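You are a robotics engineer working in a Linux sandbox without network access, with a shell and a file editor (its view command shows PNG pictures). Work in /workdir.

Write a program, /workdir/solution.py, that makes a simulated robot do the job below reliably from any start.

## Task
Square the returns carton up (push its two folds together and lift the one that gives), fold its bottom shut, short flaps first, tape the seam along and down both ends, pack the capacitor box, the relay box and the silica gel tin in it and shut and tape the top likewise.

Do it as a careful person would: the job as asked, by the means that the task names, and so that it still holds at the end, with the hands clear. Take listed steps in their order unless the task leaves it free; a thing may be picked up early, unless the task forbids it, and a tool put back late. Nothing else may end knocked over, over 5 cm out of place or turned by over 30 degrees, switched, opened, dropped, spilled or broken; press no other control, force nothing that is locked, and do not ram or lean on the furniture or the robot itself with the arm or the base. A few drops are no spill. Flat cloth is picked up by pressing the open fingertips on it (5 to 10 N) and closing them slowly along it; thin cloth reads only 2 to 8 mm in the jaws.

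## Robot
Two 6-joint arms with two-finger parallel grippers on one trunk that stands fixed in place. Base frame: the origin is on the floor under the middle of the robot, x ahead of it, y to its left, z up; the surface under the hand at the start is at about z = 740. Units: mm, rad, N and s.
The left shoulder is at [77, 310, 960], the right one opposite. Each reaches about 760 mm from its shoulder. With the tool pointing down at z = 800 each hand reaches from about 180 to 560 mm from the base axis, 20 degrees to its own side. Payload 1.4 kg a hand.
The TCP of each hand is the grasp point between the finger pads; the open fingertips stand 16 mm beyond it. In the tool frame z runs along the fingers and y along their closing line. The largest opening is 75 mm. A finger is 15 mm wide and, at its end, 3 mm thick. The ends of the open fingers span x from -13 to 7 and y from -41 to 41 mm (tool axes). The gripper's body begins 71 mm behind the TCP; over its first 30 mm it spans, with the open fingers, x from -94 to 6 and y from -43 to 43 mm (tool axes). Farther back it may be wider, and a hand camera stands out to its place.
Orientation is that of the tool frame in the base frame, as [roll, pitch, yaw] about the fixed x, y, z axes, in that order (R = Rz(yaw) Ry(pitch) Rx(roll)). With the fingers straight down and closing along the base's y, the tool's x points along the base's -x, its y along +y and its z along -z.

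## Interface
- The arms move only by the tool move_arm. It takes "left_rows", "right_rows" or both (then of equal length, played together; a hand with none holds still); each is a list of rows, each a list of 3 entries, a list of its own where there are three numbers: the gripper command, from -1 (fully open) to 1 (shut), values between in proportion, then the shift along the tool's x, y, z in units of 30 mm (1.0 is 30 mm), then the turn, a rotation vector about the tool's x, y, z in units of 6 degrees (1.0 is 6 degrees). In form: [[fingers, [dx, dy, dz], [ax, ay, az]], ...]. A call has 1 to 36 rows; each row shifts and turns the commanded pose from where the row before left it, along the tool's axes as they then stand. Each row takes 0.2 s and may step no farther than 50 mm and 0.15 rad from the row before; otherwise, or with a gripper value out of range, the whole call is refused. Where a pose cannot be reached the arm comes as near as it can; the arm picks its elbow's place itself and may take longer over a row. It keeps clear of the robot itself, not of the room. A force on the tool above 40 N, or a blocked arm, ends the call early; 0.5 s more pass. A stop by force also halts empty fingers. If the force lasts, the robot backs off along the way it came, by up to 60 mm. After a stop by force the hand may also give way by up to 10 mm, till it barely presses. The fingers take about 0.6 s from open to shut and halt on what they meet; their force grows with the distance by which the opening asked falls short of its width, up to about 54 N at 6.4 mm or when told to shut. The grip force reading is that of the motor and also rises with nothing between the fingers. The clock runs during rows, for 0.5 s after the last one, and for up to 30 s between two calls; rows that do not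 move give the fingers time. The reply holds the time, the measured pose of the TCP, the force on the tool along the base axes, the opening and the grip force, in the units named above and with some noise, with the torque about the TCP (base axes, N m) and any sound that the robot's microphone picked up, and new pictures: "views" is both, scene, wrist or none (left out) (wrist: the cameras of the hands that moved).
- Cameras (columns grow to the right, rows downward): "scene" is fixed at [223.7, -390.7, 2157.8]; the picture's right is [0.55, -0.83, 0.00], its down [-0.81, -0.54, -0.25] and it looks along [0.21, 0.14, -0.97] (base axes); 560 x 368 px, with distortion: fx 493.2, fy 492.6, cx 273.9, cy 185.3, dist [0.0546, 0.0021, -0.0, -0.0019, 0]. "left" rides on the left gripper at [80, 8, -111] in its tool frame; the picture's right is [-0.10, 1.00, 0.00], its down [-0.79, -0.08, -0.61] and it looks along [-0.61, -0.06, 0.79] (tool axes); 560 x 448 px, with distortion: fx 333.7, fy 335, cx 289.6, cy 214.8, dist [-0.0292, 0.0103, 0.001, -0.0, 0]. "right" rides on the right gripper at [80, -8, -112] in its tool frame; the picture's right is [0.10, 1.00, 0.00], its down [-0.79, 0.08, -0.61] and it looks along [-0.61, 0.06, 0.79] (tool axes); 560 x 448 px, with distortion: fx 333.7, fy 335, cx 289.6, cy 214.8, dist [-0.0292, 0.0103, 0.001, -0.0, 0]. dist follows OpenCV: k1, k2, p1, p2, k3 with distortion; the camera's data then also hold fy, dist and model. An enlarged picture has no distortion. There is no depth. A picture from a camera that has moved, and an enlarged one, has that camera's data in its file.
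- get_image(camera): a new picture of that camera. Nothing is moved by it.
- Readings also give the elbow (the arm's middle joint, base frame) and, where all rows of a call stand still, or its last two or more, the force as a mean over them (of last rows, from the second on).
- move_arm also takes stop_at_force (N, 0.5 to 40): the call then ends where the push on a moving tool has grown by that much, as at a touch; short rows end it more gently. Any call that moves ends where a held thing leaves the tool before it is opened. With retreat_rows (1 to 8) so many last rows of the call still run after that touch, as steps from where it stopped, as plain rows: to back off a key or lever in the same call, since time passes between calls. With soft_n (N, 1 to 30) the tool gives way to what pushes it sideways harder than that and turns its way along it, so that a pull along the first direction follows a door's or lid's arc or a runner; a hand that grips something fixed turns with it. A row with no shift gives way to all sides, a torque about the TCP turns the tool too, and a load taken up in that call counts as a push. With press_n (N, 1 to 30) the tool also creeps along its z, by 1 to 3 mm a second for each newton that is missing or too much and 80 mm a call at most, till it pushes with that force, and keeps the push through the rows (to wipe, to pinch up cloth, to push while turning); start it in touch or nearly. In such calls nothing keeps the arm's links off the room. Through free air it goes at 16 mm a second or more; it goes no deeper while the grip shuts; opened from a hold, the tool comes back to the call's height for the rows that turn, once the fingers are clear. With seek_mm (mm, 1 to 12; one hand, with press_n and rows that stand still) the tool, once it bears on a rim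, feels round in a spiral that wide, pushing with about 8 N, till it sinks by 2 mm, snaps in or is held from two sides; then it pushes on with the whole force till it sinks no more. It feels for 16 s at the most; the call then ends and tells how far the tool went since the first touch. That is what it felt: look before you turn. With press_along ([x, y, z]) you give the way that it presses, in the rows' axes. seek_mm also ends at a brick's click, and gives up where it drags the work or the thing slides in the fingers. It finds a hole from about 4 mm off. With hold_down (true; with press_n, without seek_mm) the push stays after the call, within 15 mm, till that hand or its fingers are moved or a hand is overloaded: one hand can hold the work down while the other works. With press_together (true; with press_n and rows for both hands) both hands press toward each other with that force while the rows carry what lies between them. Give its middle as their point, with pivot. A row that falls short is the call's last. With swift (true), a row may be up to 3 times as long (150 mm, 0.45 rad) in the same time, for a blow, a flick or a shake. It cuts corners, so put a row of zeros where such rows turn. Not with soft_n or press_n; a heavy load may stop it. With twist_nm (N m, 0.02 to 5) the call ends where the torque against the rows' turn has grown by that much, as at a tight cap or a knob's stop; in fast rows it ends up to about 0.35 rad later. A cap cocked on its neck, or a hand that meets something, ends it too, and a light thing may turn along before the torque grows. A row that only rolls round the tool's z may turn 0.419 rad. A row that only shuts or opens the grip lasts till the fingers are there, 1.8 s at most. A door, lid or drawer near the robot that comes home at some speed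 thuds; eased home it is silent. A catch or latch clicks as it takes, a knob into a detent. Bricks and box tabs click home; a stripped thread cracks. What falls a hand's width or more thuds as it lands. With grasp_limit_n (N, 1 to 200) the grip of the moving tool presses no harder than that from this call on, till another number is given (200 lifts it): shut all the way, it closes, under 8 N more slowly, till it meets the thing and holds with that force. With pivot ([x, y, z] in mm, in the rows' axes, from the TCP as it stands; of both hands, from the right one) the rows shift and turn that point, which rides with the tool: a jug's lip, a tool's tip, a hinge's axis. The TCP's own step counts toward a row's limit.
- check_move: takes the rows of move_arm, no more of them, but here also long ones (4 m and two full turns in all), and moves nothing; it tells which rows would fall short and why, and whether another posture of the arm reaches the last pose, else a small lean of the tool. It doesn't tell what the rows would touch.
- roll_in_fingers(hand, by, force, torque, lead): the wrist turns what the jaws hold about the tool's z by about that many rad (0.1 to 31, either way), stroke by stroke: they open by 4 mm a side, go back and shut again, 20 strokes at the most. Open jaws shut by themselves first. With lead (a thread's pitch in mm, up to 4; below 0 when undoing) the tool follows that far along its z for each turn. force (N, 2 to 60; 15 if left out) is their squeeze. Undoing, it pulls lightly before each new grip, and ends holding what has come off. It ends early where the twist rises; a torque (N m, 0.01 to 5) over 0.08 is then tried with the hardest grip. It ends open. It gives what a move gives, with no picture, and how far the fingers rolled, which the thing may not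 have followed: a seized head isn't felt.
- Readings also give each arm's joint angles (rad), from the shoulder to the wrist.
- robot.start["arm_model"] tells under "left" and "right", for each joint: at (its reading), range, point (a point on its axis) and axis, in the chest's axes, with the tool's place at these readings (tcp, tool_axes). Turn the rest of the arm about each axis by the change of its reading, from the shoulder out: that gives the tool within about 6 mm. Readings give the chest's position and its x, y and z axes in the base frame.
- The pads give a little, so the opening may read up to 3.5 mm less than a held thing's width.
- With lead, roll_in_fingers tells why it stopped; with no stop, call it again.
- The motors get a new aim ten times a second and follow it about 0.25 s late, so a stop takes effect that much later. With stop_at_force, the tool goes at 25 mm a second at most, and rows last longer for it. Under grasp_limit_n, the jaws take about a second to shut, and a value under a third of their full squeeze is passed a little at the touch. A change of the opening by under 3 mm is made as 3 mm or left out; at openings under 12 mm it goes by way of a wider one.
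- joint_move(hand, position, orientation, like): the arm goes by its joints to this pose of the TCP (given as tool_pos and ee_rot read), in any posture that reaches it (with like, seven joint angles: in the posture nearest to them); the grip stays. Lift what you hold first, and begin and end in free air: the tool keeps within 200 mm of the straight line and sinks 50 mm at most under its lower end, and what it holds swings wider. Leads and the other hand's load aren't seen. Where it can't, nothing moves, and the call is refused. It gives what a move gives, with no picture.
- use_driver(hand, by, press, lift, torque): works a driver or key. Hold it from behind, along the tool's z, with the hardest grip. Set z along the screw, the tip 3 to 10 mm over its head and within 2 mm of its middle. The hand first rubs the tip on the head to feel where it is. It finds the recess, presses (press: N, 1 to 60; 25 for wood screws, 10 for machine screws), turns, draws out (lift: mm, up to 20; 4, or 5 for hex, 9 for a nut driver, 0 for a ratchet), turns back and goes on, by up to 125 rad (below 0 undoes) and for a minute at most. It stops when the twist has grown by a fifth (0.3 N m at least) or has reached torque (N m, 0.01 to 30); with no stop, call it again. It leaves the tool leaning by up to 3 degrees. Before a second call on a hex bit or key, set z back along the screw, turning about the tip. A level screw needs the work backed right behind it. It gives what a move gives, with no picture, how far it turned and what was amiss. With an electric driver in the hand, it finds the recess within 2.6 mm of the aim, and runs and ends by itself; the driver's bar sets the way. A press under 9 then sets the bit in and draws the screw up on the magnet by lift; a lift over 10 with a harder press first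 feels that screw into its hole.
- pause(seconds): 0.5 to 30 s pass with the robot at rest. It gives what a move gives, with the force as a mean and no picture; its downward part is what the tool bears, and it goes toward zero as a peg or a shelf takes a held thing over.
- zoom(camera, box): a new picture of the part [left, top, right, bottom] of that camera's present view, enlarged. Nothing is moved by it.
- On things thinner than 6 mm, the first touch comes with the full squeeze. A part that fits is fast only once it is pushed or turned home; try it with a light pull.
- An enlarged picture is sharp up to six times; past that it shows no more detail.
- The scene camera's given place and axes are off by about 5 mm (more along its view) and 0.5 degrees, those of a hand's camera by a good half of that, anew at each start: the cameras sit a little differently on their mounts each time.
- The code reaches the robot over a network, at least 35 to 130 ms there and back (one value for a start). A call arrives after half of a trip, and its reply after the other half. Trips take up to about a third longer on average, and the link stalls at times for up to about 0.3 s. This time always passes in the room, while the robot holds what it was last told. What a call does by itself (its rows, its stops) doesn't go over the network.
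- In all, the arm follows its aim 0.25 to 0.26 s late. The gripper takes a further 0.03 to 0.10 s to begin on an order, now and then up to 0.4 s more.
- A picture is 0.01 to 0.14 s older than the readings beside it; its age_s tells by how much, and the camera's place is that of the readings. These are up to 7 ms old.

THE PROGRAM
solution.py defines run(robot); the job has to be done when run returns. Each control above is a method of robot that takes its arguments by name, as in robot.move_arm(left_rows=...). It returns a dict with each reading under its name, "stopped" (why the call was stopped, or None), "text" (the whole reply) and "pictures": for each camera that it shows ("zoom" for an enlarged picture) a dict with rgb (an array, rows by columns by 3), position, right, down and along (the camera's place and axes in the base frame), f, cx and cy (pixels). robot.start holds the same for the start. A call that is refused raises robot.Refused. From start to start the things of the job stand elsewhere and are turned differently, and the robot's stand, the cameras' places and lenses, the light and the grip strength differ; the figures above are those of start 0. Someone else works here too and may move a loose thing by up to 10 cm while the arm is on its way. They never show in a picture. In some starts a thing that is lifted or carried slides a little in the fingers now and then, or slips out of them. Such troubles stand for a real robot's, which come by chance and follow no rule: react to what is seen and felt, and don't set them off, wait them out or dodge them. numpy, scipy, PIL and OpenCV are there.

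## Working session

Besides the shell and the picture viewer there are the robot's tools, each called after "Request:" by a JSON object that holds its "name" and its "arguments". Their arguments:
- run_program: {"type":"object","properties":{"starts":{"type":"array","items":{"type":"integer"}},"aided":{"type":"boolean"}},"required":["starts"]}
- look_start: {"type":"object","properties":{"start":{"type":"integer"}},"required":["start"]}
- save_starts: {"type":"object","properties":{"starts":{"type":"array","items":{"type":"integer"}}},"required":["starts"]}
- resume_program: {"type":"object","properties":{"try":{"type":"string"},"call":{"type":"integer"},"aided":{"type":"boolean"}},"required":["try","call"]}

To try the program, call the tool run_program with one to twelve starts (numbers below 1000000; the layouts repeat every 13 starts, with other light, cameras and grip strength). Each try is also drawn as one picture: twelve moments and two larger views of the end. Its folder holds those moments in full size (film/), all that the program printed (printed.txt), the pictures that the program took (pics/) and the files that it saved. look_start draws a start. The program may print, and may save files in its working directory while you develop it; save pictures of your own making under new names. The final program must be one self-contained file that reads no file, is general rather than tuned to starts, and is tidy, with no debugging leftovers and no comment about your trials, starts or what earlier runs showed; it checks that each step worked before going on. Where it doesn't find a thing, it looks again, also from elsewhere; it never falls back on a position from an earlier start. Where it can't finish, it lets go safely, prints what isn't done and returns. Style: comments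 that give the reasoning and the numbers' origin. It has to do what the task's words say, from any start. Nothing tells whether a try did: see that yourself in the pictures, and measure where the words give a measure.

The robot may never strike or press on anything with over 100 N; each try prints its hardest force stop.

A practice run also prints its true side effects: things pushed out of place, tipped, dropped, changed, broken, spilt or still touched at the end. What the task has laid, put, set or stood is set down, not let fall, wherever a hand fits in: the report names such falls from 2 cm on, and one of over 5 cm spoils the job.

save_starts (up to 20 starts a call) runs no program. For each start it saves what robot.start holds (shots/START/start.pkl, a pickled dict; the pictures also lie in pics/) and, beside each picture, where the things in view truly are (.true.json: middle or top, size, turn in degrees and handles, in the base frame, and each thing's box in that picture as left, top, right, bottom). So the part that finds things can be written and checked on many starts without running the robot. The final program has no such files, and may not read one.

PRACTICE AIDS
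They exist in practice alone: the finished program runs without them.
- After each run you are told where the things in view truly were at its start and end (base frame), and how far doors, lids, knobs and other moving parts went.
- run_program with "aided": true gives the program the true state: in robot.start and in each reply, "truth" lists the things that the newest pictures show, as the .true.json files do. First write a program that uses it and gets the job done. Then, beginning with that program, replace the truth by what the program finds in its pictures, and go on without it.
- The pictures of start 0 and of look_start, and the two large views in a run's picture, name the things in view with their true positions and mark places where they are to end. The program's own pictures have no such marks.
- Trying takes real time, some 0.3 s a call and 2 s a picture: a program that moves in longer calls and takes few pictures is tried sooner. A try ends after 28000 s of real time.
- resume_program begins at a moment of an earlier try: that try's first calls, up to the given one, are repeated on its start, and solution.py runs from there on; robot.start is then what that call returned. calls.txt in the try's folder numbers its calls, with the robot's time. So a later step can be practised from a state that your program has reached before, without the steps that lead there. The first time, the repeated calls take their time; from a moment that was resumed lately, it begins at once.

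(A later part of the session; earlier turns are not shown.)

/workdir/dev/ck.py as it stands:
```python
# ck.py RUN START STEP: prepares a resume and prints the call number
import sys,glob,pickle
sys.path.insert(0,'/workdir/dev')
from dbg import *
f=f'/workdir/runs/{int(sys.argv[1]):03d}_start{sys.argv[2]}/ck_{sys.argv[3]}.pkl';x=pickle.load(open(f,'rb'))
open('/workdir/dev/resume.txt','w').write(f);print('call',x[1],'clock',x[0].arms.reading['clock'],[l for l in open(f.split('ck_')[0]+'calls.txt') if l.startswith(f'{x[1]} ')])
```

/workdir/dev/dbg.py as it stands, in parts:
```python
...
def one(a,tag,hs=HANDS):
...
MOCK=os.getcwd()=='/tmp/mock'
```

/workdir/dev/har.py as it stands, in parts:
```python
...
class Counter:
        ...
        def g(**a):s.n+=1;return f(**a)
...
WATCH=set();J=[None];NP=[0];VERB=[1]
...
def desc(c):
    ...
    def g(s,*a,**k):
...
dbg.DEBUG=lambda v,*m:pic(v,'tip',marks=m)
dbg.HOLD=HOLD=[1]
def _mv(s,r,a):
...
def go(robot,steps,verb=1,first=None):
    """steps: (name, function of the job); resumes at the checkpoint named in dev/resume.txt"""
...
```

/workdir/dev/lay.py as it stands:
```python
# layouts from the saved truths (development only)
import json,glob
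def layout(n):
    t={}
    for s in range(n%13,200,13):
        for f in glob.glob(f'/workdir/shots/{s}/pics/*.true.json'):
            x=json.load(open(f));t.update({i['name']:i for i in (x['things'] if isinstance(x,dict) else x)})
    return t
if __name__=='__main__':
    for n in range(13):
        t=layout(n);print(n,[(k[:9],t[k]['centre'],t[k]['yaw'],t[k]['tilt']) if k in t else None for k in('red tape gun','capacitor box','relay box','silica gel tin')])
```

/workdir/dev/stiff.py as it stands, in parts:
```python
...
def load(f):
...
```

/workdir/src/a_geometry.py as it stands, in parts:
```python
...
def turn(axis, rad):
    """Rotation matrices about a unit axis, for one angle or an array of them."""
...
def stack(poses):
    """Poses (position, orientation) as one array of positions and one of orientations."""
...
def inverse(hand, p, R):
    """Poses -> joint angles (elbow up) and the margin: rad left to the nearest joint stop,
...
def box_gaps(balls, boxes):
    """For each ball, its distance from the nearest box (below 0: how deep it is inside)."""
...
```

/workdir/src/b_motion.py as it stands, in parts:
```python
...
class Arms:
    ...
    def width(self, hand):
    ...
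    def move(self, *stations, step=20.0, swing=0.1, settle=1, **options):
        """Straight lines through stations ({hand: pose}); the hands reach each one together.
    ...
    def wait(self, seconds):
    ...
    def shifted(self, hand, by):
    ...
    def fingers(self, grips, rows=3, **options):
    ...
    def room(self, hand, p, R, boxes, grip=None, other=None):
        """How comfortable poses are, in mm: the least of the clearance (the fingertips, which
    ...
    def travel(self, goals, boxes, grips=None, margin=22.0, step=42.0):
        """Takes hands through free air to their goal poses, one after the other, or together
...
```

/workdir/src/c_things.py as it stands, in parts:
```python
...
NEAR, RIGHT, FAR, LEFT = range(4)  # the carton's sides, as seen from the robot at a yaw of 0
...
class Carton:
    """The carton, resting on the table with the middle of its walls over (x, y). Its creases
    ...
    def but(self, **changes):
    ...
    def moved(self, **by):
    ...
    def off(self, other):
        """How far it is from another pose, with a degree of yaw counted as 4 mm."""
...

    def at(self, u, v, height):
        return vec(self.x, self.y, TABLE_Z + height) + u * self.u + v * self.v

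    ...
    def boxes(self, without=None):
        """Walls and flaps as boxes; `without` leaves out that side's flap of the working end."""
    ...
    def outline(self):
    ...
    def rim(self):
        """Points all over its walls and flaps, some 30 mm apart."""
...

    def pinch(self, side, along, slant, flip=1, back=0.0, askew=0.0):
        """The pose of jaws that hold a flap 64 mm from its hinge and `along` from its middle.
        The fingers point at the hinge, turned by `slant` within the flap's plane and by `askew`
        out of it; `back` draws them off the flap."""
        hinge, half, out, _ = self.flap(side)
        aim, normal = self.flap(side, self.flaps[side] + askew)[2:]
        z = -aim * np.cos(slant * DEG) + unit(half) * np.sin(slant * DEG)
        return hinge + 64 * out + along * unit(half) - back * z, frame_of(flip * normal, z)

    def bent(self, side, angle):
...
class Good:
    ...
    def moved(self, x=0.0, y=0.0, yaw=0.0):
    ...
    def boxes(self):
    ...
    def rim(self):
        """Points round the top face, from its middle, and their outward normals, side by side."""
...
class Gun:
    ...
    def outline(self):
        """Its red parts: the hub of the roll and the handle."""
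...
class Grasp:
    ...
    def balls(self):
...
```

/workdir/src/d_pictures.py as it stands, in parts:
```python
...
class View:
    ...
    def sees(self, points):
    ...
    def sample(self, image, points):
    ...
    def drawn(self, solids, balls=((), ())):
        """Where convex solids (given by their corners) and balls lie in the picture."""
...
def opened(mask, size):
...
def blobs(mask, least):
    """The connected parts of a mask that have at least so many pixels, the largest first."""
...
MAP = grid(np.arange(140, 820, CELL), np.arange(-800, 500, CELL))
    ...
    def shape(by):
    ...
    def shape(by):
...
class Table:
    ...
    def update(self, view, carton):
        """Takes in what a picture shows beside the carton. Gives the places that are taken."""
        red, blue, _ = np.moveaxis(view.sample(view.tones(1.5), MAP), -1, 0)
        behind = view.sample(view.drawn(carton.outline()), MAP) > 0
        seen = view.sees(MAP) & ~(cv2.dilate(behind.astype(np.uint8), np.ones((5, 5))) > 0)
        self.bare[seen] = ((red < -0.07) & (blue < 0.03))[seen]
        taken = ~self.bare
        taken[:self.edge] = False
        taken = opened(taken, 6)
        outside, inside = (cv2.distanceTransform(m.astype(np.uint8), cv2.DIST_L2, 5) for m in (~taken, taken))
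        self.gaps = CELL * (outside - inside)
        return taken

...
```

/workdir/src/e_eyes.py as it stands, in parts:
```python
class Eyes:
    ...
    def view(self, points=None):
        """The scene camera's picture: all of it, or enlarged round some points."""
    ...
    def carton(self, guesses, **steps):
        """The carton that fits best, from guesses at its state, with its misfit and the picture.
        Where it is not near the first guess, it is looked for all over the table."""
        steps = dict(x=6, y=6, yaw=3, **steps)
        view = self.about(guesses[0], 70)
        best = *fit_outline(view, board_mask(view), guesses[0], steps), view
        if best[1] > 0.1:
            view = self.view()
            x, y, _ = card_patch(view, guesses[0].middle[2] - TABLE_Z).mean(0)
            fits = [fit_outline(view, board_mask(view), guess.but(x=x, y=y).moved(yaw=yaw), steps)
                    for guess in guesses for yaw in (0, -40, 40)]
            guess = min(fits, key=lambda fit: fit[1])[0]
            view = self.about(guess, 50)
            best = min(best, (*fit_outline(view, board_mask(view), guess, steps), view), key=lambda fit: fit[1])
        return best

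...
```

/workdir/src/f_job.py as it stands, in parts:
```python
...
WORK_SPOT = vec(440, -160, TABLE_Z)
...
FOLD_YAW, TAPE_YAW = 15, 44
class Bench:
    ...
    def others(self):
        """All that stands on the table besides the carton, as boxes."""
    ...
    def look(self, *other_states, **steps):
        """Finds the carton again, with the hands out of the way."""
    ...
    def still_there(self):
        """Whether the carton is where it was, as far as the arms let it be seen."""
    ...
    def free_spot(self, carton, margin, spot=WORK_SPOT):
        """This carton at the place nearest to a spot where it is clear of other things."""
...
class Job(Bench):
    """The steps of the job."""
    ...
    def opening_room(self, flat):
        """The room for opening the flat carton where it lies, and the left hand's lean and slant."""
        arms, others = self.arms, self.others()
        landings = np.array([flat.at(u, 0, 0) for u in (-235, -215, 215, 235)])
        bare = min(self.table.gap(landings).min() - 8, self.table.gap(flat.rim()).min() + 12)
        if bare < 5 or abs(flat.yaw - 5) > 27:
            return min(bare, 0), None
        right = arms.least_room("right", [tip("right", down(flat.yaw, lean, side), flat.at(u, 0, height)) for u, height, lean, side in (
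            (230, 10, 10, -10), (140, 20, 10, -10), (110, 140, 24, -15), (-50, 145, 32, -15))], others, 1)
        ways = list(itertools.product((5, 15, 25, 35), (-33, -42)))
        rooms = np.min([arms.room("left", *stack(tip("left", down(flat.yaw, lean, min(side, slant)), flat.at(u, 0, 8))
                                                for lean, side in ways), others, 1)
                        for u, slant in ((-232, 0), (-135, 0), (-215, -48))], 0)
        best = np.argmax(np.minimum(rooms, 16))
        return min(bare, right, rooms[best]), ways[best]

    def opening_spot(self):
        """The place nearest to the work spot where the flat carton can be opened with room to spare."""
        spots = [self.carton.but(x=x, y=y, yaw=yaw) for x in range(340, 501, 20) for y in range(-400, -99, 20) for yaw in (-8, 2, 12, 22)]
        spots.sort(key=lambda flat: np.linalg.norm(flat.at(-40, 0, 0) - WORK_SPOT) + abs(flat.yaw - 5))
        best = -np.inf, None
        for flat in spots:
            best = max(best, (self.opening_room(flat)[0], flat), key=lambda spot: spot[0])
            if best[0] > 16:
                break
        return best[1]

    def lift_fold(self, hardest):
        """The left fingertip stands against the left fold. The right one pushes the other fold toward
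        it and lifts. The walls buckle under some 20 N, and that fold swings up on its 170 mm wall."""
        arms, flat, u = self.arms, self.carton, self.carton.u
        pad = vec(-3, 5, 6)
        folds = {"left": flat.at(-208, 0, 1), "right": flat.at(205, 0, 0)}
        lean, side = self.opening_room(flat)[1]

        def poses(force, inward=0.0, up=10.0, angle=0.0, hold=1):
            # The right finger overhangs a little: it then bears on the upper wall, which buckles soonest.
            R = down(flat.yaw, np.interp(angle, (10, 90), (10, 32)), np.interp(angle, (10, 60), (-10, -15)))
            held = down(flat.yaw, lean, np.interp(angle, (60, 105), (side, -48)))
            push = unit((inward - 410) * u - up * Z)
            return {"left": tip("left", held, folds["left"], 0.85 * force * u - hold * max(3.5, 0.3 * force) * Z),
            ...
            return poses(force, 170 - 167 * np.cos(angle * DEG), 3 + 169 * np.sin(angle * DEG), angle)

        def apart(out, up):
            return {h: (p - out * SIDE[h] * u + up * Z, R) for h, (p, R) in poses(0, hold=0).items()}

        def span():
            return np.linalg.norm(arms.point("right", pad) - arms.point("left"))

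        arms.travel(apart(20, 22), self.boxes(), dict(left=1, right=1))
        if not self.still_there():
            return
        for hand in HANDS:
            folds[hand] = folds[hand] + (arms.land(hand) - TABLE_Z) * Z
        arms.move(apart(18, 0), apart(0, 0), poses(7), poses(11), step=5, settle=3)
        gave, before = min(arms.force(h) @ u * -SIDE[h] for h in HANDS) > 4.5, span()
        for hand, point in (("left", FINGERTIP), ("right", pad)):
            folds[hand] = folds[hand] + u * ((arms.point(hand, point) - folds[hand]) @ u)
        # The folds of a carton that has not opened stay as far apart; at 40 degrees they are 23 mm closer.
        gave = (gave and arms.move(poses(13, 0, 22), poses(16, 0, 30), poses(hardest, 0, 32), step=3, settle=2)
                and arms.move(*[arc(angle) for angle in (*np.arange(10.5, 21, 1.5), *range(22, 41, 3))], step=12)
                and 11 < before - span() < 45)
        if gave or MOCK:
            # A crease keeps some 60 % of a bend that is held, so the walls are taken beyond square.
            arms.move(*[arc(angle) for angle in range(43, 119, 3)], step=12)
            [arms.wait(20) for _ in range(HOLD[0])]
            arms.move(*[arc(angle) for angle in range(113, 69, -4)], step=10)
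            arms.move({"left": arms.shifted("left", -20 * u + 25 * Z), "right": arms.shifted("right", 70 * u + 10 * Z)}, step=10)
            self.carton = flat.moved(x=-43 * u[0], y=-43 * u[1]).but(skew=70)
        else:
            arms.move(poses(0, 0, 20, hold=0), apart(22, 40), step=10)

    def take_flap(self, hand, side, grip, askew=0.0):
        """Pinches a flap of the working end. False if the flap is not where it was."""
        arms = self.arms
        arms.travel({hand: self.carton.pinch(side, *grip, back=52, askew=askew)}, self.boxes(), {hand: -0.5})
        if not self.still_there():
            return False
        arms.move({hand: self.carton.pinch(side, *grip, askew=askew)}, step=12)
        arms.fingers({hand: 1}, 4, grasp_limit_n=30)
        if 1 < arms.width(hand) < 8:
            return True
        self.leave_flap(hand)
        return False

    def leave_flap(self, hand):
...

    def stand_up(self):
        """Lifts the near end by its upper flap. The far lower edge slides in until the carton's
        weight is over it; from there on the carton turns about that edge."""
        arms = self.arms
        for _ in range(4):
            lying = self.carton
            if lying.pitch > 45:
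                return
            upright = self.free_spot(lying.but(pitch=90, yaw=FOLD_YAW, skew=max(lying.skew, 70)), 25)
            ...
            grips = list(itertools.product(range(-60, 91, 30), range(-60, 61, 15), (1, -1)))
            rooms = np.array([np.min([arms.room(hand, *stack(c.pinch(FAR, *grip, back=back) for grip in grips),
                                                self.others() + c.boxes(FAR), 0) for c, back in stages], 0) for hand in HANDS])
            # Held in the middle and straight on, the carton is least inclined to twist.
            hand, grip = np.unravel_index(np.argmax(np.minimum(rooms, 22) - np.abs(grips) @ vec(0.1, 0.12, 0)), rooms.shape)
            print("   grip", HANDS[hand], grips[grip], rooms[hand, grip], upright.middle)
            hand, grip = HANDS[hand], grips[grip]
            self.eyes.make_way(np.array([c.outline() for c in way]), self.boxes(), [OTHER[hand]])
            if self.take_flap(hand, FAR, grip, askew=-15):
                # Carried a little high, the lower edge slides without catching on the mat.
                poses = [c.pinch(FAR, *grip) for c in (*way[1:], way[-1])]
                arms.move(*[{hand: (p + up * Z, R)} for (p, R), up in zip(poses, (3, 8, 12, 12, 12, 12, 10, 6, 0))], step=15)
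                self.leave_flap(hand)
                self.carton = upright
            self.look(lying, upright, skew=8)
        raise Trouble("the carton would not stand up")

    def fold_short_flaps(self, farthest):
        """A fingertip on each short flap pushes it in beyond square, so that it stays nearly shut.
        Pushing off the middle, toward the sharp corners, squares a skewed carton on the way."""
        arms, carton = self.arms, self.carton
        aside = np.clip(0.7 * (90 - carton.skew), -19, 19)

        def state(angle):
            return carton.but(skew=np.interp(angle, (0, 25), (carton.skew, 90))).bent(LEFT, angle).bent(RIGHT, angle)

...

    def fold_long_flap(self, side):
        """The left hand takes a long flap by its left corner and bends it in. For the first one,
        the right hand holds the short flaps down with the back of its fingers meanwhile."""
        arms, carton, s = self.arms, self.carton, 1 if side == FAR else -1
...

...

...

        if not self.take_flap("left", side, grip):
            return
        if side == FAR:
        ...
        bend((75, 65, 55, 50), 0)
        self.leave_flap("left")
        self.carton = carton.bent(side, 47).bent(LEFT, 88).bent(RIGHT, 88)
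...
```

```bash
cd /workdir; export OMP_NUM_THREADS=1 OPENBLAS_NUM_THREADS=1; cat > /tmp/fm.py <<'E'
import sys;sys.path.insert(0,'/workdir/dev')
from har import *
job=pickle.load(open('/workdir/runs/059_start17/ck_square.pkl','rb'))[0]
print([desc(g) for g in job.goods.values()],desc(job.gun),MAP[job.table.edge,0,0])
for yaw in(-8,2,12,22):
  print('yaw',yaw,'  y=',list(range(-420,-259,20)))
  for x in range(320,461,20):
    o=[]
    for y in range(-420,-259,20):
        f=job.carton.but(x=x,y=y,yaw=yaw);r=job.opening_room(f)
        lb=job.table.gap(np.array([f.at(u,0,0) for u in(-235,-215)])).min()-8;rb=job.table.gap(np.array([f.at(u,0,0) for u in(235,215)])).min()-8;rim=job.table.gap(f.rim()).min()+12
        o.append('%3d%s'%(r[0],'L' if lb<=r[0]+.1 else 'R' if rb<=r[0]+.1 else 'm' if rim<=r[0]+.1 else ' '))
    print(x,*o)
E
python3 /tmp/fm.py; python3 dev/mont.py runs/059_start17 'v01[01]_fit.jpg' 2 1
```

```text
['rel([441  72 782],y70)', 'cap([493 -29 788],y65)', 'sil([282 145 793],y-0)'] G(439,-681,y10) 228.0
yaw -8   y= [-420, -400, -380, -360, -340, -320, -300, -280, -260]
320   8m  22   19   22   16   10   10    8m  -5m
340  -4m  16m  19   20   20   20   12    0  -14m
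360 -16m   0   17   17   17   17   10   -2m -19m
380 -14m   0    7   13   16   15    8   -4m -22m
400 -16m   0    3    3    0    7    2   -4m -23m
420 -13m   0   -9   -3   -5  -10    0L  -9m -25m
440  -7m  -8   -9  -10  -13  -12L -22L -20L -27m
460 -16R  -2R -10  -16    0  -20L -36L -34L -32L
yaw 2   y= [-420, -400, -380, -360, -340, -320, -300, -280, -260]
320   0   22   22   22   22   22   18   12   15 
340   0   22   16   23   23   23   17    0    6m
360   0m  16   19   22   18   19    0  -11m -12m
380   0m  -3    6   20   20   16    0m -19m -31m
400  -2R  -8    3   17   20   16m  -5m -18m -27m
420 -19R  -4R   0   17   17   16m  -5m -21m -27m
440 -36R -22R  -2R   9    8   12   -2m -21m -35m
460 -48R -32R -13R   0   -2    0   -5m -18m -27m
yaw 12   y= [-420, -400, -380, -360, -340, -320, -300, -280, -260]
320 -29  -29  -29  -29  -29  -29  -29  -29  -29 
340  -9   -9   -9   -9   -9   -9   -9   -9   -9 
360   0   -8    6   10   10   10   10   10   10 
380 -16R   0    2   22   23   16m   0    0   -5m
400 -30R -16R   0   18   23    0  -14m -16m -22m
420 -42R -24R  -4R  15   20m  -2m -21m -35m -34m
440 -39R -22R  -2R  11   16m  -5m -14m -28m -31m
460 -25R -12R -11    8   18   -2m -16m -22m -30m
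yaw 22   y= [-420, -400, -380, -360, -340, -320, -300, -280, -260]
320 -56  -56  -56  -56  -56  -56  -56  -56  -56 
340  -4R -56  -56  -56  -56  -56  -56  -56  -56 
360 -22R  -2R -36  -36  -36  -36  -36  -36  -36 
380 -32R -13R -16  -16  -16  -16  -16  -16  -16 
400 -29R -12R   2    3    3    3    3    0    0 
420 -19R   0    0   18   23m   8m   0   -7m -13m
440  -5m  -8    0   11   16m  -5m -14m -22m -27m
460 -13m   0   -1    2    6m -12m -31m -28m -34m
2 pics
```

```bash
cd /workdir; python3 - <<'E'
s=open('src/f_job.py').read()
a=s.index('    def opening_spot');b=s.index('    def lift_fold')
s=s[:a]+'''    def opening_spot(self):
        """A place near the work spot where the flat carton can be opened even if it lies 2 cm off."""
        best = -np.inf, None
        for yaw in (2, 12, -8):
            flats = [[self.carton.but(x=x, y=y, yaw=yaw) for x in range(320, 501, 20)] for y in range(-420, -119, 20)]
            rooms = np.float32([[min(self.opening_room(flat)[0], 14) for flat in row] for row in flats])
            scores = (rooms + cv2.erode(rooms, np.ones((3, 3)))).ravel()
            best = max(best, *((score - 0.03 * np.linalg.norm(flat.at(-60, 0, 0) - WORK_SPOT), flat)
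                               for score, flat in zip(scores, sum(flats, []))), key=lambda spot: spot[0])
            if best[0] > 24:
                break
        return best[1]

'''+s[b:]
s=s.replace('''        bare = min(self.table.gap(landings).min() - 8, self.table.gap(flat.rim()).min() + 12)
''','''        bare = min(self.table.gap(landings).min() - 8, self.table.gap(flat.rim() - 15 * flat.u).min() + 14)
''')
s=s.replace("for u, slant in ((-232, 0), (-135, 0), (-215, -48))], 0)","for u, slant in ((-245, 0), (-200, 0), (-228, -48))], 0)")
s=s.replace('''        folds = {"left": flat.at(-208, 0, 1), "right": flat.at(205, 0, 0)}''','''        folds = {"left": flat.at(-226, 0, 1), "right": flat.at(225, 0, 0)}''')
s=s.replace("arms.travel(apart(20, 22), self.boxes(), dict(left=1, right=1))","arms.travel(apart(0, 22), self.boxes(), dict(left=1, right=1))")
s=s.replace('''        arms.move(apart(18, 0), apart(0, 0), poses(7), poses(11), step=5, settle=3)
''','''        # The slanted left finger would dig into the mat if it slid, so the carton is pushed up to it.
        arms.move(apart(0, 0), poses(3, 20), poses(5, 38), poses(11, 38), step=5, settle=3)
''')
s=s.replace("[arms.wait(20) for _ in range(HOLD[0])]","arms.wait(5)")
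s=s.replace("self.carton = flat.moved(x=-43 * u[0], y=-43 * u[1]).but(skew=70)","self.carton = flat.moved(x=-62 * u[0], y=-62 * u[1]).but(skew=66)")
a=s.index('    def take_flap');b=s.index('    def stand_up')
s=s[:a]+'''    def take_flaps(self, grips, askew=0.0):
        """Pinches flaps of the working end ({hand: arguments of Carton.pinch}). False if it misses one."""
        arms = self.arms
        arms.travel({h: self.carton.pinch(*grip, back=52, askew=askew) for h, grip in grips.items()},
                    self.boxes(), dict.fromkeys(grips, -0.5))
        if not self.still_there():
            return False
        if arms.move({h: self.carton.pinch(*grip, askew=askew) for h, grip in grips.items()}, step=12):
            arms.fingers(dict.fromkeys(grips, 1), 4, grasp_limit_n=PINCH[0])
            if all(1 < arms.width(hand) < 8 for hand in grips):
                return True
        self.leave_flaps(grips)
        return False

    def leave_flaps(self, hands):
        arms = self.arms
        arms.fingers(dict.fromkeys(hands, 0.2))
        arms.move({h: arms.shifted(h, -58 * arms.command[h][1][:, 2]) for h in hands}, step=15)

    def twist(self, farthest):
        """Takes the open sleeve by both short flaps and twists them to bend its creases beyond square.
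        On the way it is carried to the work spot, just clear of the table."""
        arms, now = self.arms, self.carton
        twisted = self.free_spot(now.but(yaw=FOLD_YAW - 0.3 * (farthest - 90), skew=farthest), 25)
        square = self.free_spot(now.but(yaw=FOLD_YAW, skew=90), 25)
        there, back = now.way_to(twisted, 6), twisted.way_to(square, 5)
        stages = [(now, 52), *((c, 0) for c in there + back), (square, 52)]
        grips = {}
        for hand, side in (("left", LEFT), ("right", RIGHT)):
            options = list(itertools.product([side], (0, -30, 30), range(-40, 41, 10), (1, -1)))
            rooms = np.min([arms.room(hand, *stack(c.pinch(*grip, back=out) for grip in options),
                                      self.others() + c.boxes(side), 0) for c, out in stages], 0)
            grips[hand] = options[np.argmax(np.minimum(rooms, 18) - np.abs(options) @ vec(0, 0.1, 0.15, 0))]
            print("   grip", grips[hand], rooms.max())

        def poses(carton, up=5.0):
            return {h: (p + up * Z, R) for h in HANDS for p, R in [carton.pinch(*grips[h])]}

        if self.take_flaps(grips):
            arms.move(*map(poses, there), step=12, swing=0.07)
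            arms.wait(12)
            arms.move(*map(poses, back), poses(square, 0), step=12, swing=0.07)
            self.leave_flaps(HANDS)
            self.carton = square
        self.look(now, skew=8)

'''+s[b:]
s=s.replace("self.take_flap(hand, FAR, grip, askew=-15)","self.take_flaps({hand: (FAR, *grip)}, askew=-15)").replace("self.leave_flap(hand)","self.leave_flaps([hand])")
s=s.replace('self.take_flap("left", side, grip)','self.take_flaps({"left": (side, *grip)})').replace('self.leave_flap("left")','self.leave_flaps(["left"])')
open('src/f_job.py','w').write(s)
s=open('src/c_things.py').read()
s=s.replace('''    def at(self, u, v, height):''','''    def way_to(self, goal, count):
        by = {name: goal.state[name] - self.state[name] for name in ("x", "y", "yaw", "skew")}
        return [self.moved(**{name: t * change for name, change in by.items()}) for t in np.linspace(0, 1, count)]

    def at(self, u, v, height):''')
open('src/c_things.py','w').write(s)
s=open('dev/har.py').read()
s=s.replace("dbg.HOLD=HOLD=[1]","dbg.PINCH=PINCH=[30]")
open('dev/har.py','w').write(s)
E
cat > solution.py <<'E'
import sys; sys.path.insert(0,'/workdir/dev')
from har import *
def rep(j): pass
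def tw(j):
    PINCH[0]=45
    for a in (110,130,148):
        j.twist(a)
        if abs(j.carton.skew-90)<5 and not MOCK:break
def run(robot):
    WATCH.update(['fold_short_flaps','bend','fold_long_flap','twist'])
    go(robot,[('fold',tw),('flaps',Job.fold_flaps),('tape',rep)])
E
export OMP_NUM_THREADS=1 OPENBLAS_NUM_THREADS=1; python3 dev/ck.py 59 6 fold; CK=/workdir/runs/059_start6/ck_fold.pkl python3 dev/mock.py 6;  cut -c1-120 /tmp/mock/out.txt | grep -a "shove \|look\|FAIL\|DONE\|grip"
```

```text
call 59 clock 200.7 ['59 237.8 s check_move\n']
mock end     raise Trouble("a pose is o
   grip (3, 30, -30, 1) -10.57091109755004
   grip (1, 0, 20, 1) 33.06915357582586
FAILED fold Trouble("a pose is out of the left arm's reach")
    if self.take_flaps(grips):
    arms.travel({h: self.carton.pinch(*grip, back=52, askew=askew) for h, grip in grips.items()},
                self.boxes(), dict.fromkeys(grips, -0.5))
```

```bash
cd /workdir; export OMP_NUM_THREADS=1 OPENBLAS_NUM_THREADS=1; cat > /tmp/fm.py <<'E'
import sys;sys.path.insert(0,'/workdir/dev')
from har import *
job=pickle.load(open('/workdir/runs/059_start6/ck_fold.pkl','rb'))[0];a=job.arms
print(desc(job.carton))
def best(st,hand,side):
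    o=list(itertools.product([side],(0,-30,30,-55,55),range(-60,61,10),(1,-1)));r=[]
    for ask in(-30,-15,0,15,30):
        rooms=np.min([a.room(hand,*stack(c.bent(side,ask).pinch(*g,back=out) for g in o),c.boxes(side),0) for c,out in st],0)
        i=np.argmax(np.minimum(rooms,15)-np.abs(o)@vec(0,.05,.08,0));r.append('%d:%s %.0f'%(ask,o[i][1:],rooms[i]))
    return r
for x,y in((410,-180),(440,-160),(430,-270)):
  for dy in(0,-16,-35):
    c=Carton(x,y,15,skew=70);t=c.but(skew=145,yaw=15+dy);q=c.but(skew=90)
    st=[(c,52),(c,0),(t,0),(q,52)]
    print(x,y,dy,*best(st,'left',LEFT))
E
python3 /tmp/fm.py
```

```text
C(413,-178,y14,p90,s72)
410 -180 0 -30:(0, 0, -1) -0 -15:(0, -10, -1) -6 0:(0, -10, 1) -37 15:(-30, -10, 1) -52 30:(-55, -20, 1) -73
410 -180 -16 -30:(0, -10, -1) 30 -15:(30, -10, -1) 11 0:(0, -10, -1) -33 15:(-55, -20, 1) -52 30:(-55, -30, 1) -74
410 -180 -35 -30:(0, -10, -1) 30 -15:(-30, -50, -1) 12 0:(-55, -60, -1) -17 15:(-30, -50, 1) -38 30:(-30, -60, 1) -58
440 -160 0 -30:(-30, -10, -1) 7 -15:(-30, -20, -1) -0 0:(0, -10, 1) -35 15:(-30, -10, 1) -52 30:(-55, -20, 1) -73
440 -160 -16 -30:(0, -10, -1) 23 -15:(0, -20, -1) 8 0:(0, -10, -1) -32 15:(-55, -30, 1) -52 30:(-55, -40, 1) -71
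440 -160 -35 -30:(0, -10, -1) 23 -15:(0, -60, -1) 14 0:(-55, -60, -1) -15 15:(0, -50, 1) -39 30:(0, -50, 1) -60
430 -270 0 -30:(-30, -10, -1) -13 -15:(30, -10, -1) -28 0:(-55, -10, 1) -55 15:(-30, -10, 1) -88 30:(-55, -20, 1) -109
430 -270 -16 -30:(30, -10, -1) 13 -15:(-30, -20, -1) -23 0:(-30, 0, 1) -59 15:(-55, -10, 1) -90 30:(-55, -60, 1) -103
430 -270 -35 -30:(0, -30, -1) 9 -15:(0, -10, 1) -30 0:(-55, -60, 1) -53 15:(-55, -60, 1) -75 30:(-55, -60, 1) -94
```

```bash
cd /workdir; export OMP_NUM_THREADS=1 OPENBLAS_NUM_THREADS=1; cat > /tmp/fm.py <<'E'
import sys;sys.path.insert(0,'/workdir/dev')
from har import *
job=pickle.load(open('/workdir/runs/059_start6/ck_fold.pkl','rb'))[0];a=job.arms
def best(st,hand,side):
    o=list(itertools.product([side],(0,30,60,85,100),range(-75,76,15),(1,-1)))
    rooms=np.min([a.room(hand,*stack(c.pinch(*g,back=out) for g in o),c.boxes(side),0) for c,out in st],0)
    i=np.argmax(np.minimum(rooms,15)-np.abs(o)@vec(0,-.01,.03,0));return '%s %.0f'%(o[i][1:],rooms[i])
for x,y,yaw in((410,-180,15),(440,-160,15),(430,-270,15),(500,-160,0),(400,-300,30)):
  for dy in(0,-16):
    c=Carton(x,y,yaw,skew=66);t=c.but(skew=145,yaw=15+dy);q=c.but(skew=90,yaw=15)
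    st=[(c,52),(c,0),(t,0),(q,52)]
    print(x,y,dy,best(st,'left',FAR),best(st,'right',NEAR),'|',best(st,'left',NEAR),best(st,'right',FAR))
E
python3 /tmp/fm.py
```

```text
410 -180 0 (100, -45, -1) 4 (100, 15, -1) -2 | (85, 75, 1) -7 (100, 45, -1) -27
410 -180 -16 (100, -45, -1) 4 (100, 15, -1) -2 | (100, 75, 1) -7 (100, 45, -1) -27
440 -160 0 (100, -45, -1) 2 (0, -15, 1) -3 | (85, 75, 1) -7 (100, 30, 1) -36
440 -160 -16 (100, -45, -1) 2 (0, -15, 1) -3 | (100, 75, 1) -7 (100, 30, 1) -36
430 -270 0 (100, -60, -1) -2 (60, 30, -1) 6 | (0, 75, 1) -10 (0, -15, -1) -41
430 -270 -16 (100, -60, -1) -2 (60, 30, -1) 6 | (0, 75, 1) -10 (0, -15, -1) -41
500 -160 0 (100, -75, -1) -4 (0, -15, 1) -14 | (0, 60, 1) -6 (100, 60, -1) -37
500 -160 -16 (100, -75, -1) -4 (0, -15, 1) -14 | (0, 60, 1) -9 (100, 60, -1) -37
400 -300 0 (85, -60, -1) -1 (60, 45, 1) 17 | (0, 75, 1) -10 (0, -30, 1) -13
400 -300 -16 (85, -60, -1) -1 (60, 45, 1) 17 | (0, 75, 1) -10 (0, -15, 1) -20
```

```bash
cd /workdir; export OMP_NUM_THREADS=1 OPENBLAS_NUM_THREADS=1; cat > /tmp/fm.py <<'E'
import sys;sys.path.insert(0,'/workdir/dev')
from har import *
job=pickle.load(open('/workdir/runs/059_start6/ck_fold.pkl','rb'))[0];a=job.arms
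def show(st,hand,g):
    o=''
    for c,out in st:
        p,R=c.pinch(*g,back=out);q,m=inverse(hand,p,R);b=a.balls(hand,q,0);d=box_gaps(b,c.boxes(g[0])+FIXED);d[FINGERTIP_BALLS]=99
        o+=' [m%.0f q%s gap%.0f b%d]'%(100*m,np.round(q/DEG).astype(int),d.min(),d.argmin())
    print(hand,g,o)
c=Carton(430,-170,15,skew=66);t=c.but(skew=145);q=c.but(skew=90,yaw=15)
st=[(c,52),(t,0)]
for g in((FAR,100,-45,-1),(FAR,100,-60,-1),(FAR,100,-75,-1),(FAR,60,-45,-1)):show(st,'left',g)
for g in((NEAR,0,-15,1),(NEAR,60,0,1),(NEAR,60,0,-1),(NEAR,100,15,-1),(NEAR,60,-30,1),(NEAR,60,-30,-1),(NEAR,100,-60,1)):show(st,'right',g)
E
python3 /tmp/fm.py
```

```text
left (2, 100, -45, -1)  [m5 q[-34  42  44  57 -28  32] gap36 b15] [m43 q[-31  21  84  39 -30  35] gap6 b15]
left (2, 100, -60, -1)  [m38 q[-30  27  80  23 -38  26] gap30 b15] [m70 q[-27  14 103  14 -40  29] gap8 b15]
left (2, 100, -75, -1)  [m68 q[-27  22 102 -12 -46  16] gap30 b15] [m68 q[-24  12 118 -17 -49  18] gap10 b15]
left (2, 60, -45, -1)  [m-7 q[-37  58  14  70 -26  29] gap31 b15] [m32 q[-34  28  75  40 -27  31] gap-2 b15]
right (0, 0, -15, 1)  [m-0 q[ 9 10 83 88 15 83] gap64 b9] [m8 q[-5 22 80 83 14 69] gap10 b9]
right (0, 60, 0, 1)  [m-5 q[ 8 11 78 91  0 83] gap67 b4] [m10 q[-8 22 76 82  0 67] gap3 b4]
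right (0, 60, 0, -1)  [m-5 q[ 24  11  78  91   0 -81] gap82 b45] [m14 q[  6  16  84  80   0 -99] gap11 b15]
right (0, 100, 15, -1)  [m-3 q[ 27  12  82  90 -15 -78] gap68 b15] [m25 q[  6  15  89  74 -15 -99] gap0 b15]
right (0, 60, -30, 1)  [m-12 q[-10  20  79  95  27  62] gap32 b4] [m-14 q[-18  36  65  96  25  53] gap-8 b4]
right (0, 60, -30, -1)  [m-15 q[   3   14   77   97   29 -104] gap53 b15] [m-14 q[  -8   26   70   96   27 -116] gap3 b15]
right (0, 100, -60, 1)  [m-46 q[-23  44  69 115  43  32] gap30 b5] [m-73 q[-27  66  33 130  40  29] gap10 b5]
```

```bash
cd /workdir; python3 - <<'E'
s=open('src/c_things.py').read()
s=s.replace("def pinch(self, side, along, slant, flip=1, back=0.0, askew=0.0):","def pinch(self, side, along, slant, flip, askew=0.0, back=0.0):")
open('src/c_things.py','w').write(s)
s=open('src/f_job.py').read()
s=s.replace("def take_flaps(self, grips, askew=0.0):","def take_flaps(self, grips):").replace("back=52, askew=askew)","back=52)").replace("pinch(*grip, askew=askew)","pinch(*grip)")
s=s.replace("{hand: (FAR, *grip)}, askew=-15)","{hand: (FAR, *grip, -15)})")
a=s.index('    def twist');b=s.index('        def poses(carton, up=5.0)')
s=s[:a]+'''    def twist(self, farthest):
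        """Takes the open sleeve by both long flaps and draws them past each other, to bend its creases
        beyond square. On the way it is carried to the work spot, just clear of the table."""
        arms, now = self.arms, self.carton
        twisted, square = (self.free_spot(now.but(yaw=FOLD_YAW, skew=skew), 25) for skew in (farthest, 90))
        there, back = now.way_to(twisted, 6), twisted.way_to(square, 5)
        stages = [(now, 52), *((c, 0) for c in there + back), (square, 52)]
        grips = {}
        # Pulled apart near two opposite corners, the sleeve has no wish to turn. A flap may
        # be bent by up to 14 degrees, which eases the wrist, and it still springs back.
        for hand, side, askews in (("left", FAR, (0, 12)), ("right", NEAR, (0, -13))):
            options = list(itertools.product([side], (0, 30, 60, 85, 100), range(-75, 46, 15), (1, -1), askews))
            rooms = np.min([arms.room(hand, *stack(c.pinch(*grip, back=out) for grip in options),
                                      self.others() + c.boxes(side), 0) for c, out in stages], 0)
            grips[hand] = options[np.argmax(np.minimum(rooms, 15) + np.abs(options) @ vec(0, 0.05, -0.02, 0, -0.1))]
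            print("   grip", grips[hand], rooms.max())

'''+s[b:]
open('src/f_job.py','w').write(s)
s=open('src/e_eyes.py').read()
s=s.replace("if best[1] > 0.1:","if best[1] > 0.18:")
open('src/e_eyes.py','w').write(s)
E
export OMP_NUM_THREADS=1 OPENBLAS_NUM_THREADS=1; CK=/workdir/runs/059_start6/ck_fold.pkl python3 dev/mock.py 6;  cut -c1-120 /tmp/mock/out.txt | grep -a "shove \|look\|FAIL\|DONE\|grip"; grep -a "fit v" runs/059_start6/out.txt
```

```text
WARN reach left -0.02 [-33.6  33.3 147.1 -89.2 -25.4  86.7]   after   fold_long_flap:407
mock end == tape call=124 t=352
   grip (2, 30, -60, -1, 12) 10.21319665318525
   grip (0, 100, 15, -1, -13) 21.13844615131204
  look t=222 C(440,-190,y15,p90,s90)
   grip (2, 30, -60, -1, 0) 7.594591828316738
   grip (0, 85, 0, -1, -13) 24.48880037675196
  look t=243 C(440,-190,y15,p90,s90)
   grip (2, 30, -60, -1, 0) 0.4282257469523252
   grip (0, 60, 0, -1, -13) 22.05396983292807
  look t=265 C(440,-190,y15,p90,s90)
  look t=283 C(440,-190,y15,p90,s90)
  shove C(435,-90,y15,p90,s90) -> C(435,-90,y15,p90,s90) [(array([-124.,    0.,  151.]), array([ 0.8,  0. , -0.6])), (ar
  look t=298 C(435,-90,y15,p90,s90)
  look t=333 C(435,-90,y15,p90,s90)
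  look t=352 C(435,-90,y15,p90,s90)
DONE t=352
   fit v001_fit C(498,-94,y5,p0,s2) 0.018
   fit v002_fit G(502,-469,y-12) 0.150
   fit v008_fit C(499,-84,y5,p0,s2) 0.010
   fit v009_fit C(440,-177,y2,p0,s2) 0.038
   fit v010_fit C(440,-177,y2,p0,s2) 0.021
   fit v011_fit C(434,-119,y2,p0,s70) 0.008
   fit v012_fit C(434,-119,y2,p0,s70) 0.009
   fit v013_fit C(413,-177,y14,p90,s72) 0.109
   fit v014_fit C(413,-179,y14,p90,s72) 0.154
   fit v015_fit C(413,-178,y14,p90,s72) 0.093
```

```bash
cd /workdir; export OMP_NUM_THREADS=1 OPENBLAS_NUM_THREADS=1; cat > /tmp/fm.py <<'E'
import sys;sys.path.insert(0,'/workdir/dev')
from har import *
ims=[]
for f in ('059_start6/ck_square','059_start6/ck_stand','059_start6/ck_fold','059_start16/ck_fold'):
    job=pickle.load(open(f'/workdir/runs/{f}.pkl','rb'))[0];t=job.table
    im=np.dstack([t.bare*120,t.bare*200,(t.gaps<0)*255]).astype(np.uint8)[::-1,::-1];ims.append(im)
m=np.vstack([np.hstack(ims[:2]),np.hstack(ims[2:])])
v=cv2.imread('/workdir/runs/059_start6/v015_fit.jpg');v=cv2.resize(v,(int(v.shape[1]*m.shape[0]/v.shape[0]),m.shape[0]))
cv2.imwrite('/tmp/a.png',np.hstack([m,v]))
E
python3 /tmp/fm.py
```

```text
(no output)
```

View /tmp/a.png

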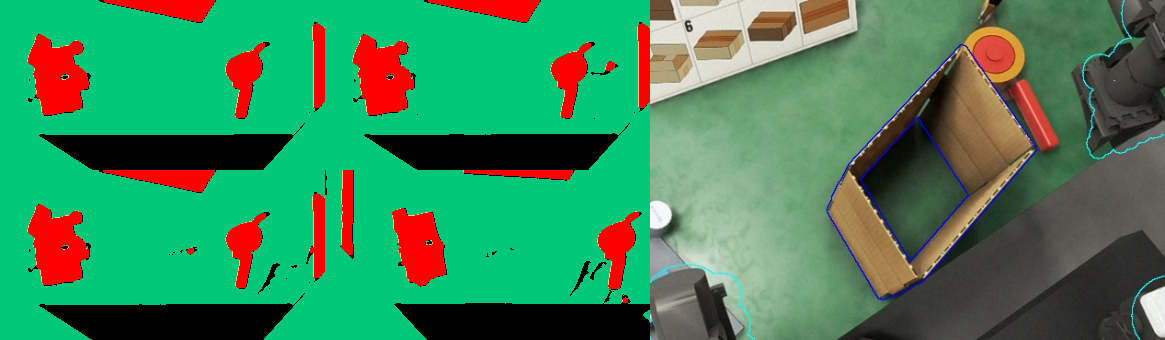

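```bash
cd /workdir; python3 - <<'E'
s=open('src/d_pictures.py').read()
s=s.replace('''        behind = view.sample(view.drawn(carton.outline()), MAP) > 0
        seen = view.sees(MAP) & ~(cv2.dilate(behind.astype(np.uint8), np.ones((5, 5))) > 0)
''','''        behind = view.sample(view.drawn([carton.outline().reshape(-1, 3)]) | view.hidden, MAP) > 0
        seen = view.sees(MAP) & ~(cv2.dilate(behind.astype(np.uint8), np.ones((7, 7))) > 0)
''').replace('''        taken = opened(taken, 6)
''','''        taken = np.any([np.zeros_like(taken), *blobs(opened(taken, 6), 80)], 0)
''')
open('src/d_pictures.py','w').write(s)
E
cat > solution.py <<'E'
import sys; sys.path.insert(0,'/workdir/dev')
from har import *
def rep(j): pass
def tw(j):
    PINCH[0]=45
    j.table.bare[60:90,140:190]=True;MOCK or j.look(skew=8)
    for a in (125,143):
        j.twist(a)
        if abs(j.carton.skew-90)<5 and not MOCK:break
    PINCH[0]=30
def run(robot):
    WATCH.update(['fold_short_flaps','bend','fold_long_flap','twist'])
    go(robot,[('fold',tw),('flaps',Job.fold_flaps),('tape',rep)])
E
```

```text
(no output)
```

Request:
{"name": "resume_program", "arguments": {"try": "059_start6", "call": 59, "aided": true}}

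```text
start 6: the program ran to its end; ended at 451 s after 69 calls; force stops 0; side effects: none; picture: runs/060_start6/film.png
truly, at the start (base frame, mm): returns carton middle [491.0, -7.0, 742.0], turned -85.0 degrees; capacitor box middle [599.0, 328.0, 769.0], turned -21.0 degrees; returns carton inside top [446.0, -11.0, 828.0], turned -85.0 degrees; relay box middle [494.0, 263.0, 766.0], turned -79.0 degrees; silica gel tin middle [611.0, 190.0, 769.0], turned -178.0 degrees; returns carton front bottom flap middle [397.0, -15.0, 742.0], turned to 0.0 degrees (shut 90.0, open 0.0); returns carton left bottom flap middle [398.0, 21.0, 749.0], turned to 0.0 degrees (shut 90.0, open 0.0); returns carton back bottom flap middle [412.0, -184.0, 752.0], turned to 0.0 degrees (shut 90.0, open 0.0); returns carton left wall middle [488.0, 28.0, 749.0], turned to 2.0 degrees (shut 90.0, open 0.0); returns carton back wall middle [505.0, -176.0, 752.0], turned to 178.0 degrees (shut 90.0, open 0.0); returns carton left top flap middle [578.0, 36.0, 749.0], turned to 0.0 degrees (shut 90.0, open 0.0); returns carton front top flap middle [584.0, 1.0, 742.0], turned to 0.0 degrees (shut 90.0, open 0.0); returns board middle [492.0, 263.0, 744.0], turned -79.0 degrees; returns carton back top flap middle [599.0, -168.0, 752.0], turned to 0.0 degrees (shut 90.0, open 0.0)
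truly, at the end (base frame, mm): returns carton middle [378.0, -196.0, 876.0], turned -68.0 degrees; capacitor box middle [599.0, 328.0, 769.0], turned -21.0 degrees; returns carton inside top [458.0, -162.0, 921.0], turned -68.0 degrees; relay box middle [494.0, 263.0, 766.0], turned -79.0 degrees; silica gel tin middle [611.0, 190.0, 769.0], turned -178.0 degrees; returns carton front bottom flap middle [407.0, -184.0, 957.0], turned to 47.2 degrees (shut 90.0, open 0.0); returns carton right bottom flap middle [489.0, -237.0, 925.0], turned to 88.3 degrees (shut 90.0, open 0.0); returns carton right wall middle [505.0, -277.0, 876.0], turned to 88.6 degrees (shut 90.0, open 0.0); returns carton front top flap middle [378.0, -195.0, 783.0], turned to 0.7 degrees (shut 90.0, open 0.0); returns carton right top flap middle [505.0, -277.0, 787.0], turned to 0.2 degrees (shut 90.0, open 0.0); returns carton left wall middle [412.0, -52.0, 876.0], turned to 88.6 degrees (shut 90.0, open 0.0); returns carton back bottom flap middle [510.0, -145.0, 957.0], turned to 46.7 degrees (shut 90.0, open 0.0); returns carton left bottom flap middle [428.0, -92.0, 925.0], turned to 88.3 degrees (shut 90.0, open 0.0); red tape gun middle [496.0, -468.0, 769.0], turned -12.0 degrees; returns board middle [492.0, 263.0, 744.0], turned -79.0 degrees; returns carton back wall middle [540.0, -133.0, 876.0], turned to 91.4 degrees (shut 90.0, open 0.0)
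truly, parts that move: returns carton front bottom flap turns from 90 (shut) to 0 (open) degrees: 0 at the start, -7.8 to 81.1 on the way, 47.2 at the end; returns carton left bottom flap turns from 90 (shut) to 0 (open) degrees: 0 at the start, 0 to 122.7 on the way, 88.3 at the end; returns carton back bottom flap turns from 90 (shut) to 0 (open) degrees: 0 at the start, -10.2 to 83.1 on the way, 46.7 at the end; returns carton left wall turns from 90 (shut) to 0 (open) degrees: 2 at the start, 2 to 124.1 on the way, 88.6 at the end; returns carton back wall turns from 90 (shut) to 0 (open) degrees: 178 at the start, 55.9 to 178 on the way, 91.4 at the end; returns carton left top flap turns from 90 (shut) to 0 (open) degrees: 0 at the start, 0 to 0 on the way, 0 at the end; returns carton front top flap turns from 90 (shut) to 0 (open) degrees: 0 at the start, 0 to 6 on the way, 0.7 at the end; returns carton back top flap turns from 90 (shut) to 0 (open) degrees: 0 at the start, 0 to 1.3 on the way, 1.3 at the end
```

```bash
cd /workdir; grep -av "fit v\|rim v" runs/060_start6/out.txt | cut -c1-160 | head -90
```

```text
resumed /workdir/runs/059_start6/ck_fold.pkl 237.8 200.7
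== fold call=59 t=201
  look t=201 C(413,-177,y14,p90,s71)
   T  [ 322 -176  876] y14 t90 mid=[ 409. -180.] LW=73
   grip (2, 30, -60, -1, 0) 11.491346369453282
   grip (0, 85, 0, -1, -13) 23.05373870478946
  take_flaps:270 t=252 | l [ 494 -170  986] e=[-2 -1  0] F=[-3  3 -2] w=56.2 | r [ 347 -252  975] e=[-2 -3  0] F=[0 2 1] w=56.2
  take_flaps:271 t=255 | l [ 496 -170  984] e=[ 0  0 -1] F=[ 3 -2  1] w=2.7 | r [ 343 -253  973] e=[-6 -3 -2] F=[ 0 -1  0] w=2.7
  twist:303 t=258 | l [494 -82 989] e=[ 1 -2 -2] F=[-2  0  0] w=2.7 | r [ 404 -309  978] e=[-4 -5 -2] F=[-3  1 -2] w=2.7
   T  [ 385 -228  881] y17 t89 mid=[ 440. -161.] FBF=-8 LW=124
  twist:305 t=274 | l [ 521 -124  988] e=[ 1 -1  2] F=[2 0 2] w=2.7 | r [ 376 -264  973] e=[-4 -3 -2] F=[2 0 1] w=2.7
   T  [ 359 -186  876] y16 t88 mid=[ 442. -161.] FBF=-7 LW=91
  leave_flaps:279 t=275 | l [ 521 -124  987] e=[ 1 -1  2] F=[-2  2 -2] w=29.6 | r [ 378 -264  974] e=[-3 -3 -1] F=[ 1 -1  0] w=29.6
  leave_flaps:280 t=277 | l [ 507  -75 1015] e=[0 0 1] F=[ 3 -2  1] w=29.6 | r [ 367 -267 1029] e=[-1 -3 -3] F=[0 1 1] w=29.6
  look t=282 C(444,-162,y16,p90,s88)
   T  [ 356 -186  876] y15 t90 mid=[ 441. -166.] LW=88
== flaps call=75 t=282
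  fold_short_flaps:378 t=299 | l [420 -83 960] e=[-4 13 -1] F=[-3  6  2] | r [ 471 -236  961] e=[ 6 -9  1] F=[ 2 -4  3]
   T  [ 357 -185  876] y15 t90 mid=[ 442. -165.] LBF=49 LW=88 RBF=54
  fold_short_flaps:378 t=303 | l [ 430 -109  895] e=[  6 -10   7] F=[ 1 -2  2] | r [ 462 -222  889] e=[-2  3  1] F=[-1  1  2]
   T  [ 358 -185  876] y15 t90 mid=[ 443. -165.] LBF=122 LW=88 RBF=128
  fold_short_flaps:382 t=327 | l [421 -93 977] e=[-1 -3 -1] F=[ 1 -2  0] | r [ 465 -235  978] e=[-1 -2  0] F=[-3  1 -1]
   T  [ 358 -185  876] y15 t90 mid=[ 443. -165.] LBF=74 LW=88 RBF=78
  look t=330 C(446,-159,y16,p90,s90)
   T  [ 358 -185  876] y15 t90 mid=[ 443. -165.] LBF=74 LW=88 RBF=78
  take_flaps:270 t=340 | l [504 -52 990] e=[-1  0  1] F=[-1  1  1] w=56.2
  take_flaps:271 t=343 | l [504 -53 990] e=[-1  0  1] F=[0 0 0] w=3.1
  fold_long_flap:405 t=350 | r [ 386 -108  914] e=[-3  0  3] F=[ 1 -1  4]
   T  [ 360 -187  876] y17 t90 mid=[ 444. -165.] LBF=102 LW=88 RBF=103
   | the right forearm leant on something, up to 22 N
  bend:393 t=353 | l [472 -61 981] e=[10  4 15] F=[2 9 8] w=10.1
   T  KBF=30 [ 374 -193  876] y23 t90 mid=[ 455. -162.] LBF=102 LW=88 RBF=102
   | the right forearm leant on something, up to 18 N
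  fold_long_flap:407 t=355 | r [ 387 -110  967] e=[-2 -1 -1] F=[2 0 0]
   T  KBF=44 [ 376 -201  876] y23 t89 mid=[ 457. -168.] LBF=86 LW=89 RBF=88
  bend:393 t=363 | l [446 -72 937] e=[ 0 -2  9] F=[0 1 6] w=3.1
   T  KBF=83 [ 375 -196  879] y22 t89 mid=[ 456. -164.] LBF=89 LW=89 RBF=89
  bend:393 t=378 | l [461 -68 973] e=[ 2 -2  6] F=[0 0 0] w=3.1
   T  KBF=50 [ 375 -197  880] y22 t90 mid=[ 456. -166.] LBF=87 LW=89 RBF=88
  leave_flaps:279 t=379 | l [459 -67 968] e=[ 0 -1  1] F=[0 0 0] w=30.0
  leave_flaps:280 t=381 | l [432 -17 978] e=[ 0 -2  1] F=[2 0 0] w=30.0
  look t=385 C(456,-158,y22,p90,s92)
   T  KBF=48 [ 374 -196  876] y22 t90 mid=[ 455. -165.] LBF=86 LW=89 RBF=88
  take_flaps:270 t=406 | l [ 343 -114  988] e=[-1 -1 -1] F=[0 2 0] w=56.2
  take_flaps:271 t=410 | l [ 344 -115  990] e=[-1 -1  0] F=[0 0 0] w=2.7
  bend:393 t=415 | l [404 -92 937] e=[ 1 -2  9] F=[-4  3  7] w=3.1
   T  KBF=47 [ 380 -198  882] y23 t91 mid=[ 460. -164.] FBF=81 LBF=89 LW=90 RBF=89
  bend:393 t=430 | l [389 -97 967] e=[ 0 -1  0] F=[ 2 -1 -1] w=2.7
   T  KBF=47 [ 377 -196  877] y22 t90 mid=[ 458. -165.] FBF=50 LBF=88 LW=89 RBF=88
  leave_flaps:279 t=431 | l [389 -97 968] e=[ 0 -1  0] F=[-1  0 -1] w=30.0
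  leave_flaps:280 t=433 | l [381 -42 978] e=[ 1 -3  0] F=[ 1 -1 -1] w=30.0
  look t=436 C(461,-159,y23,p90,s88)
   T  KBF=47 [ 378 -196  876] y22 t90 mid=[ 459. -165.] FBF=47 LBF=88 LW=89 RBF=88
== tape call=127 t=436
DONE t=436
   T end KBF=47 [ 378 -196  876] y22 t90 mid=[ 459. -165.] FBF=47 LBF=88 LW=89 RBF=88
```

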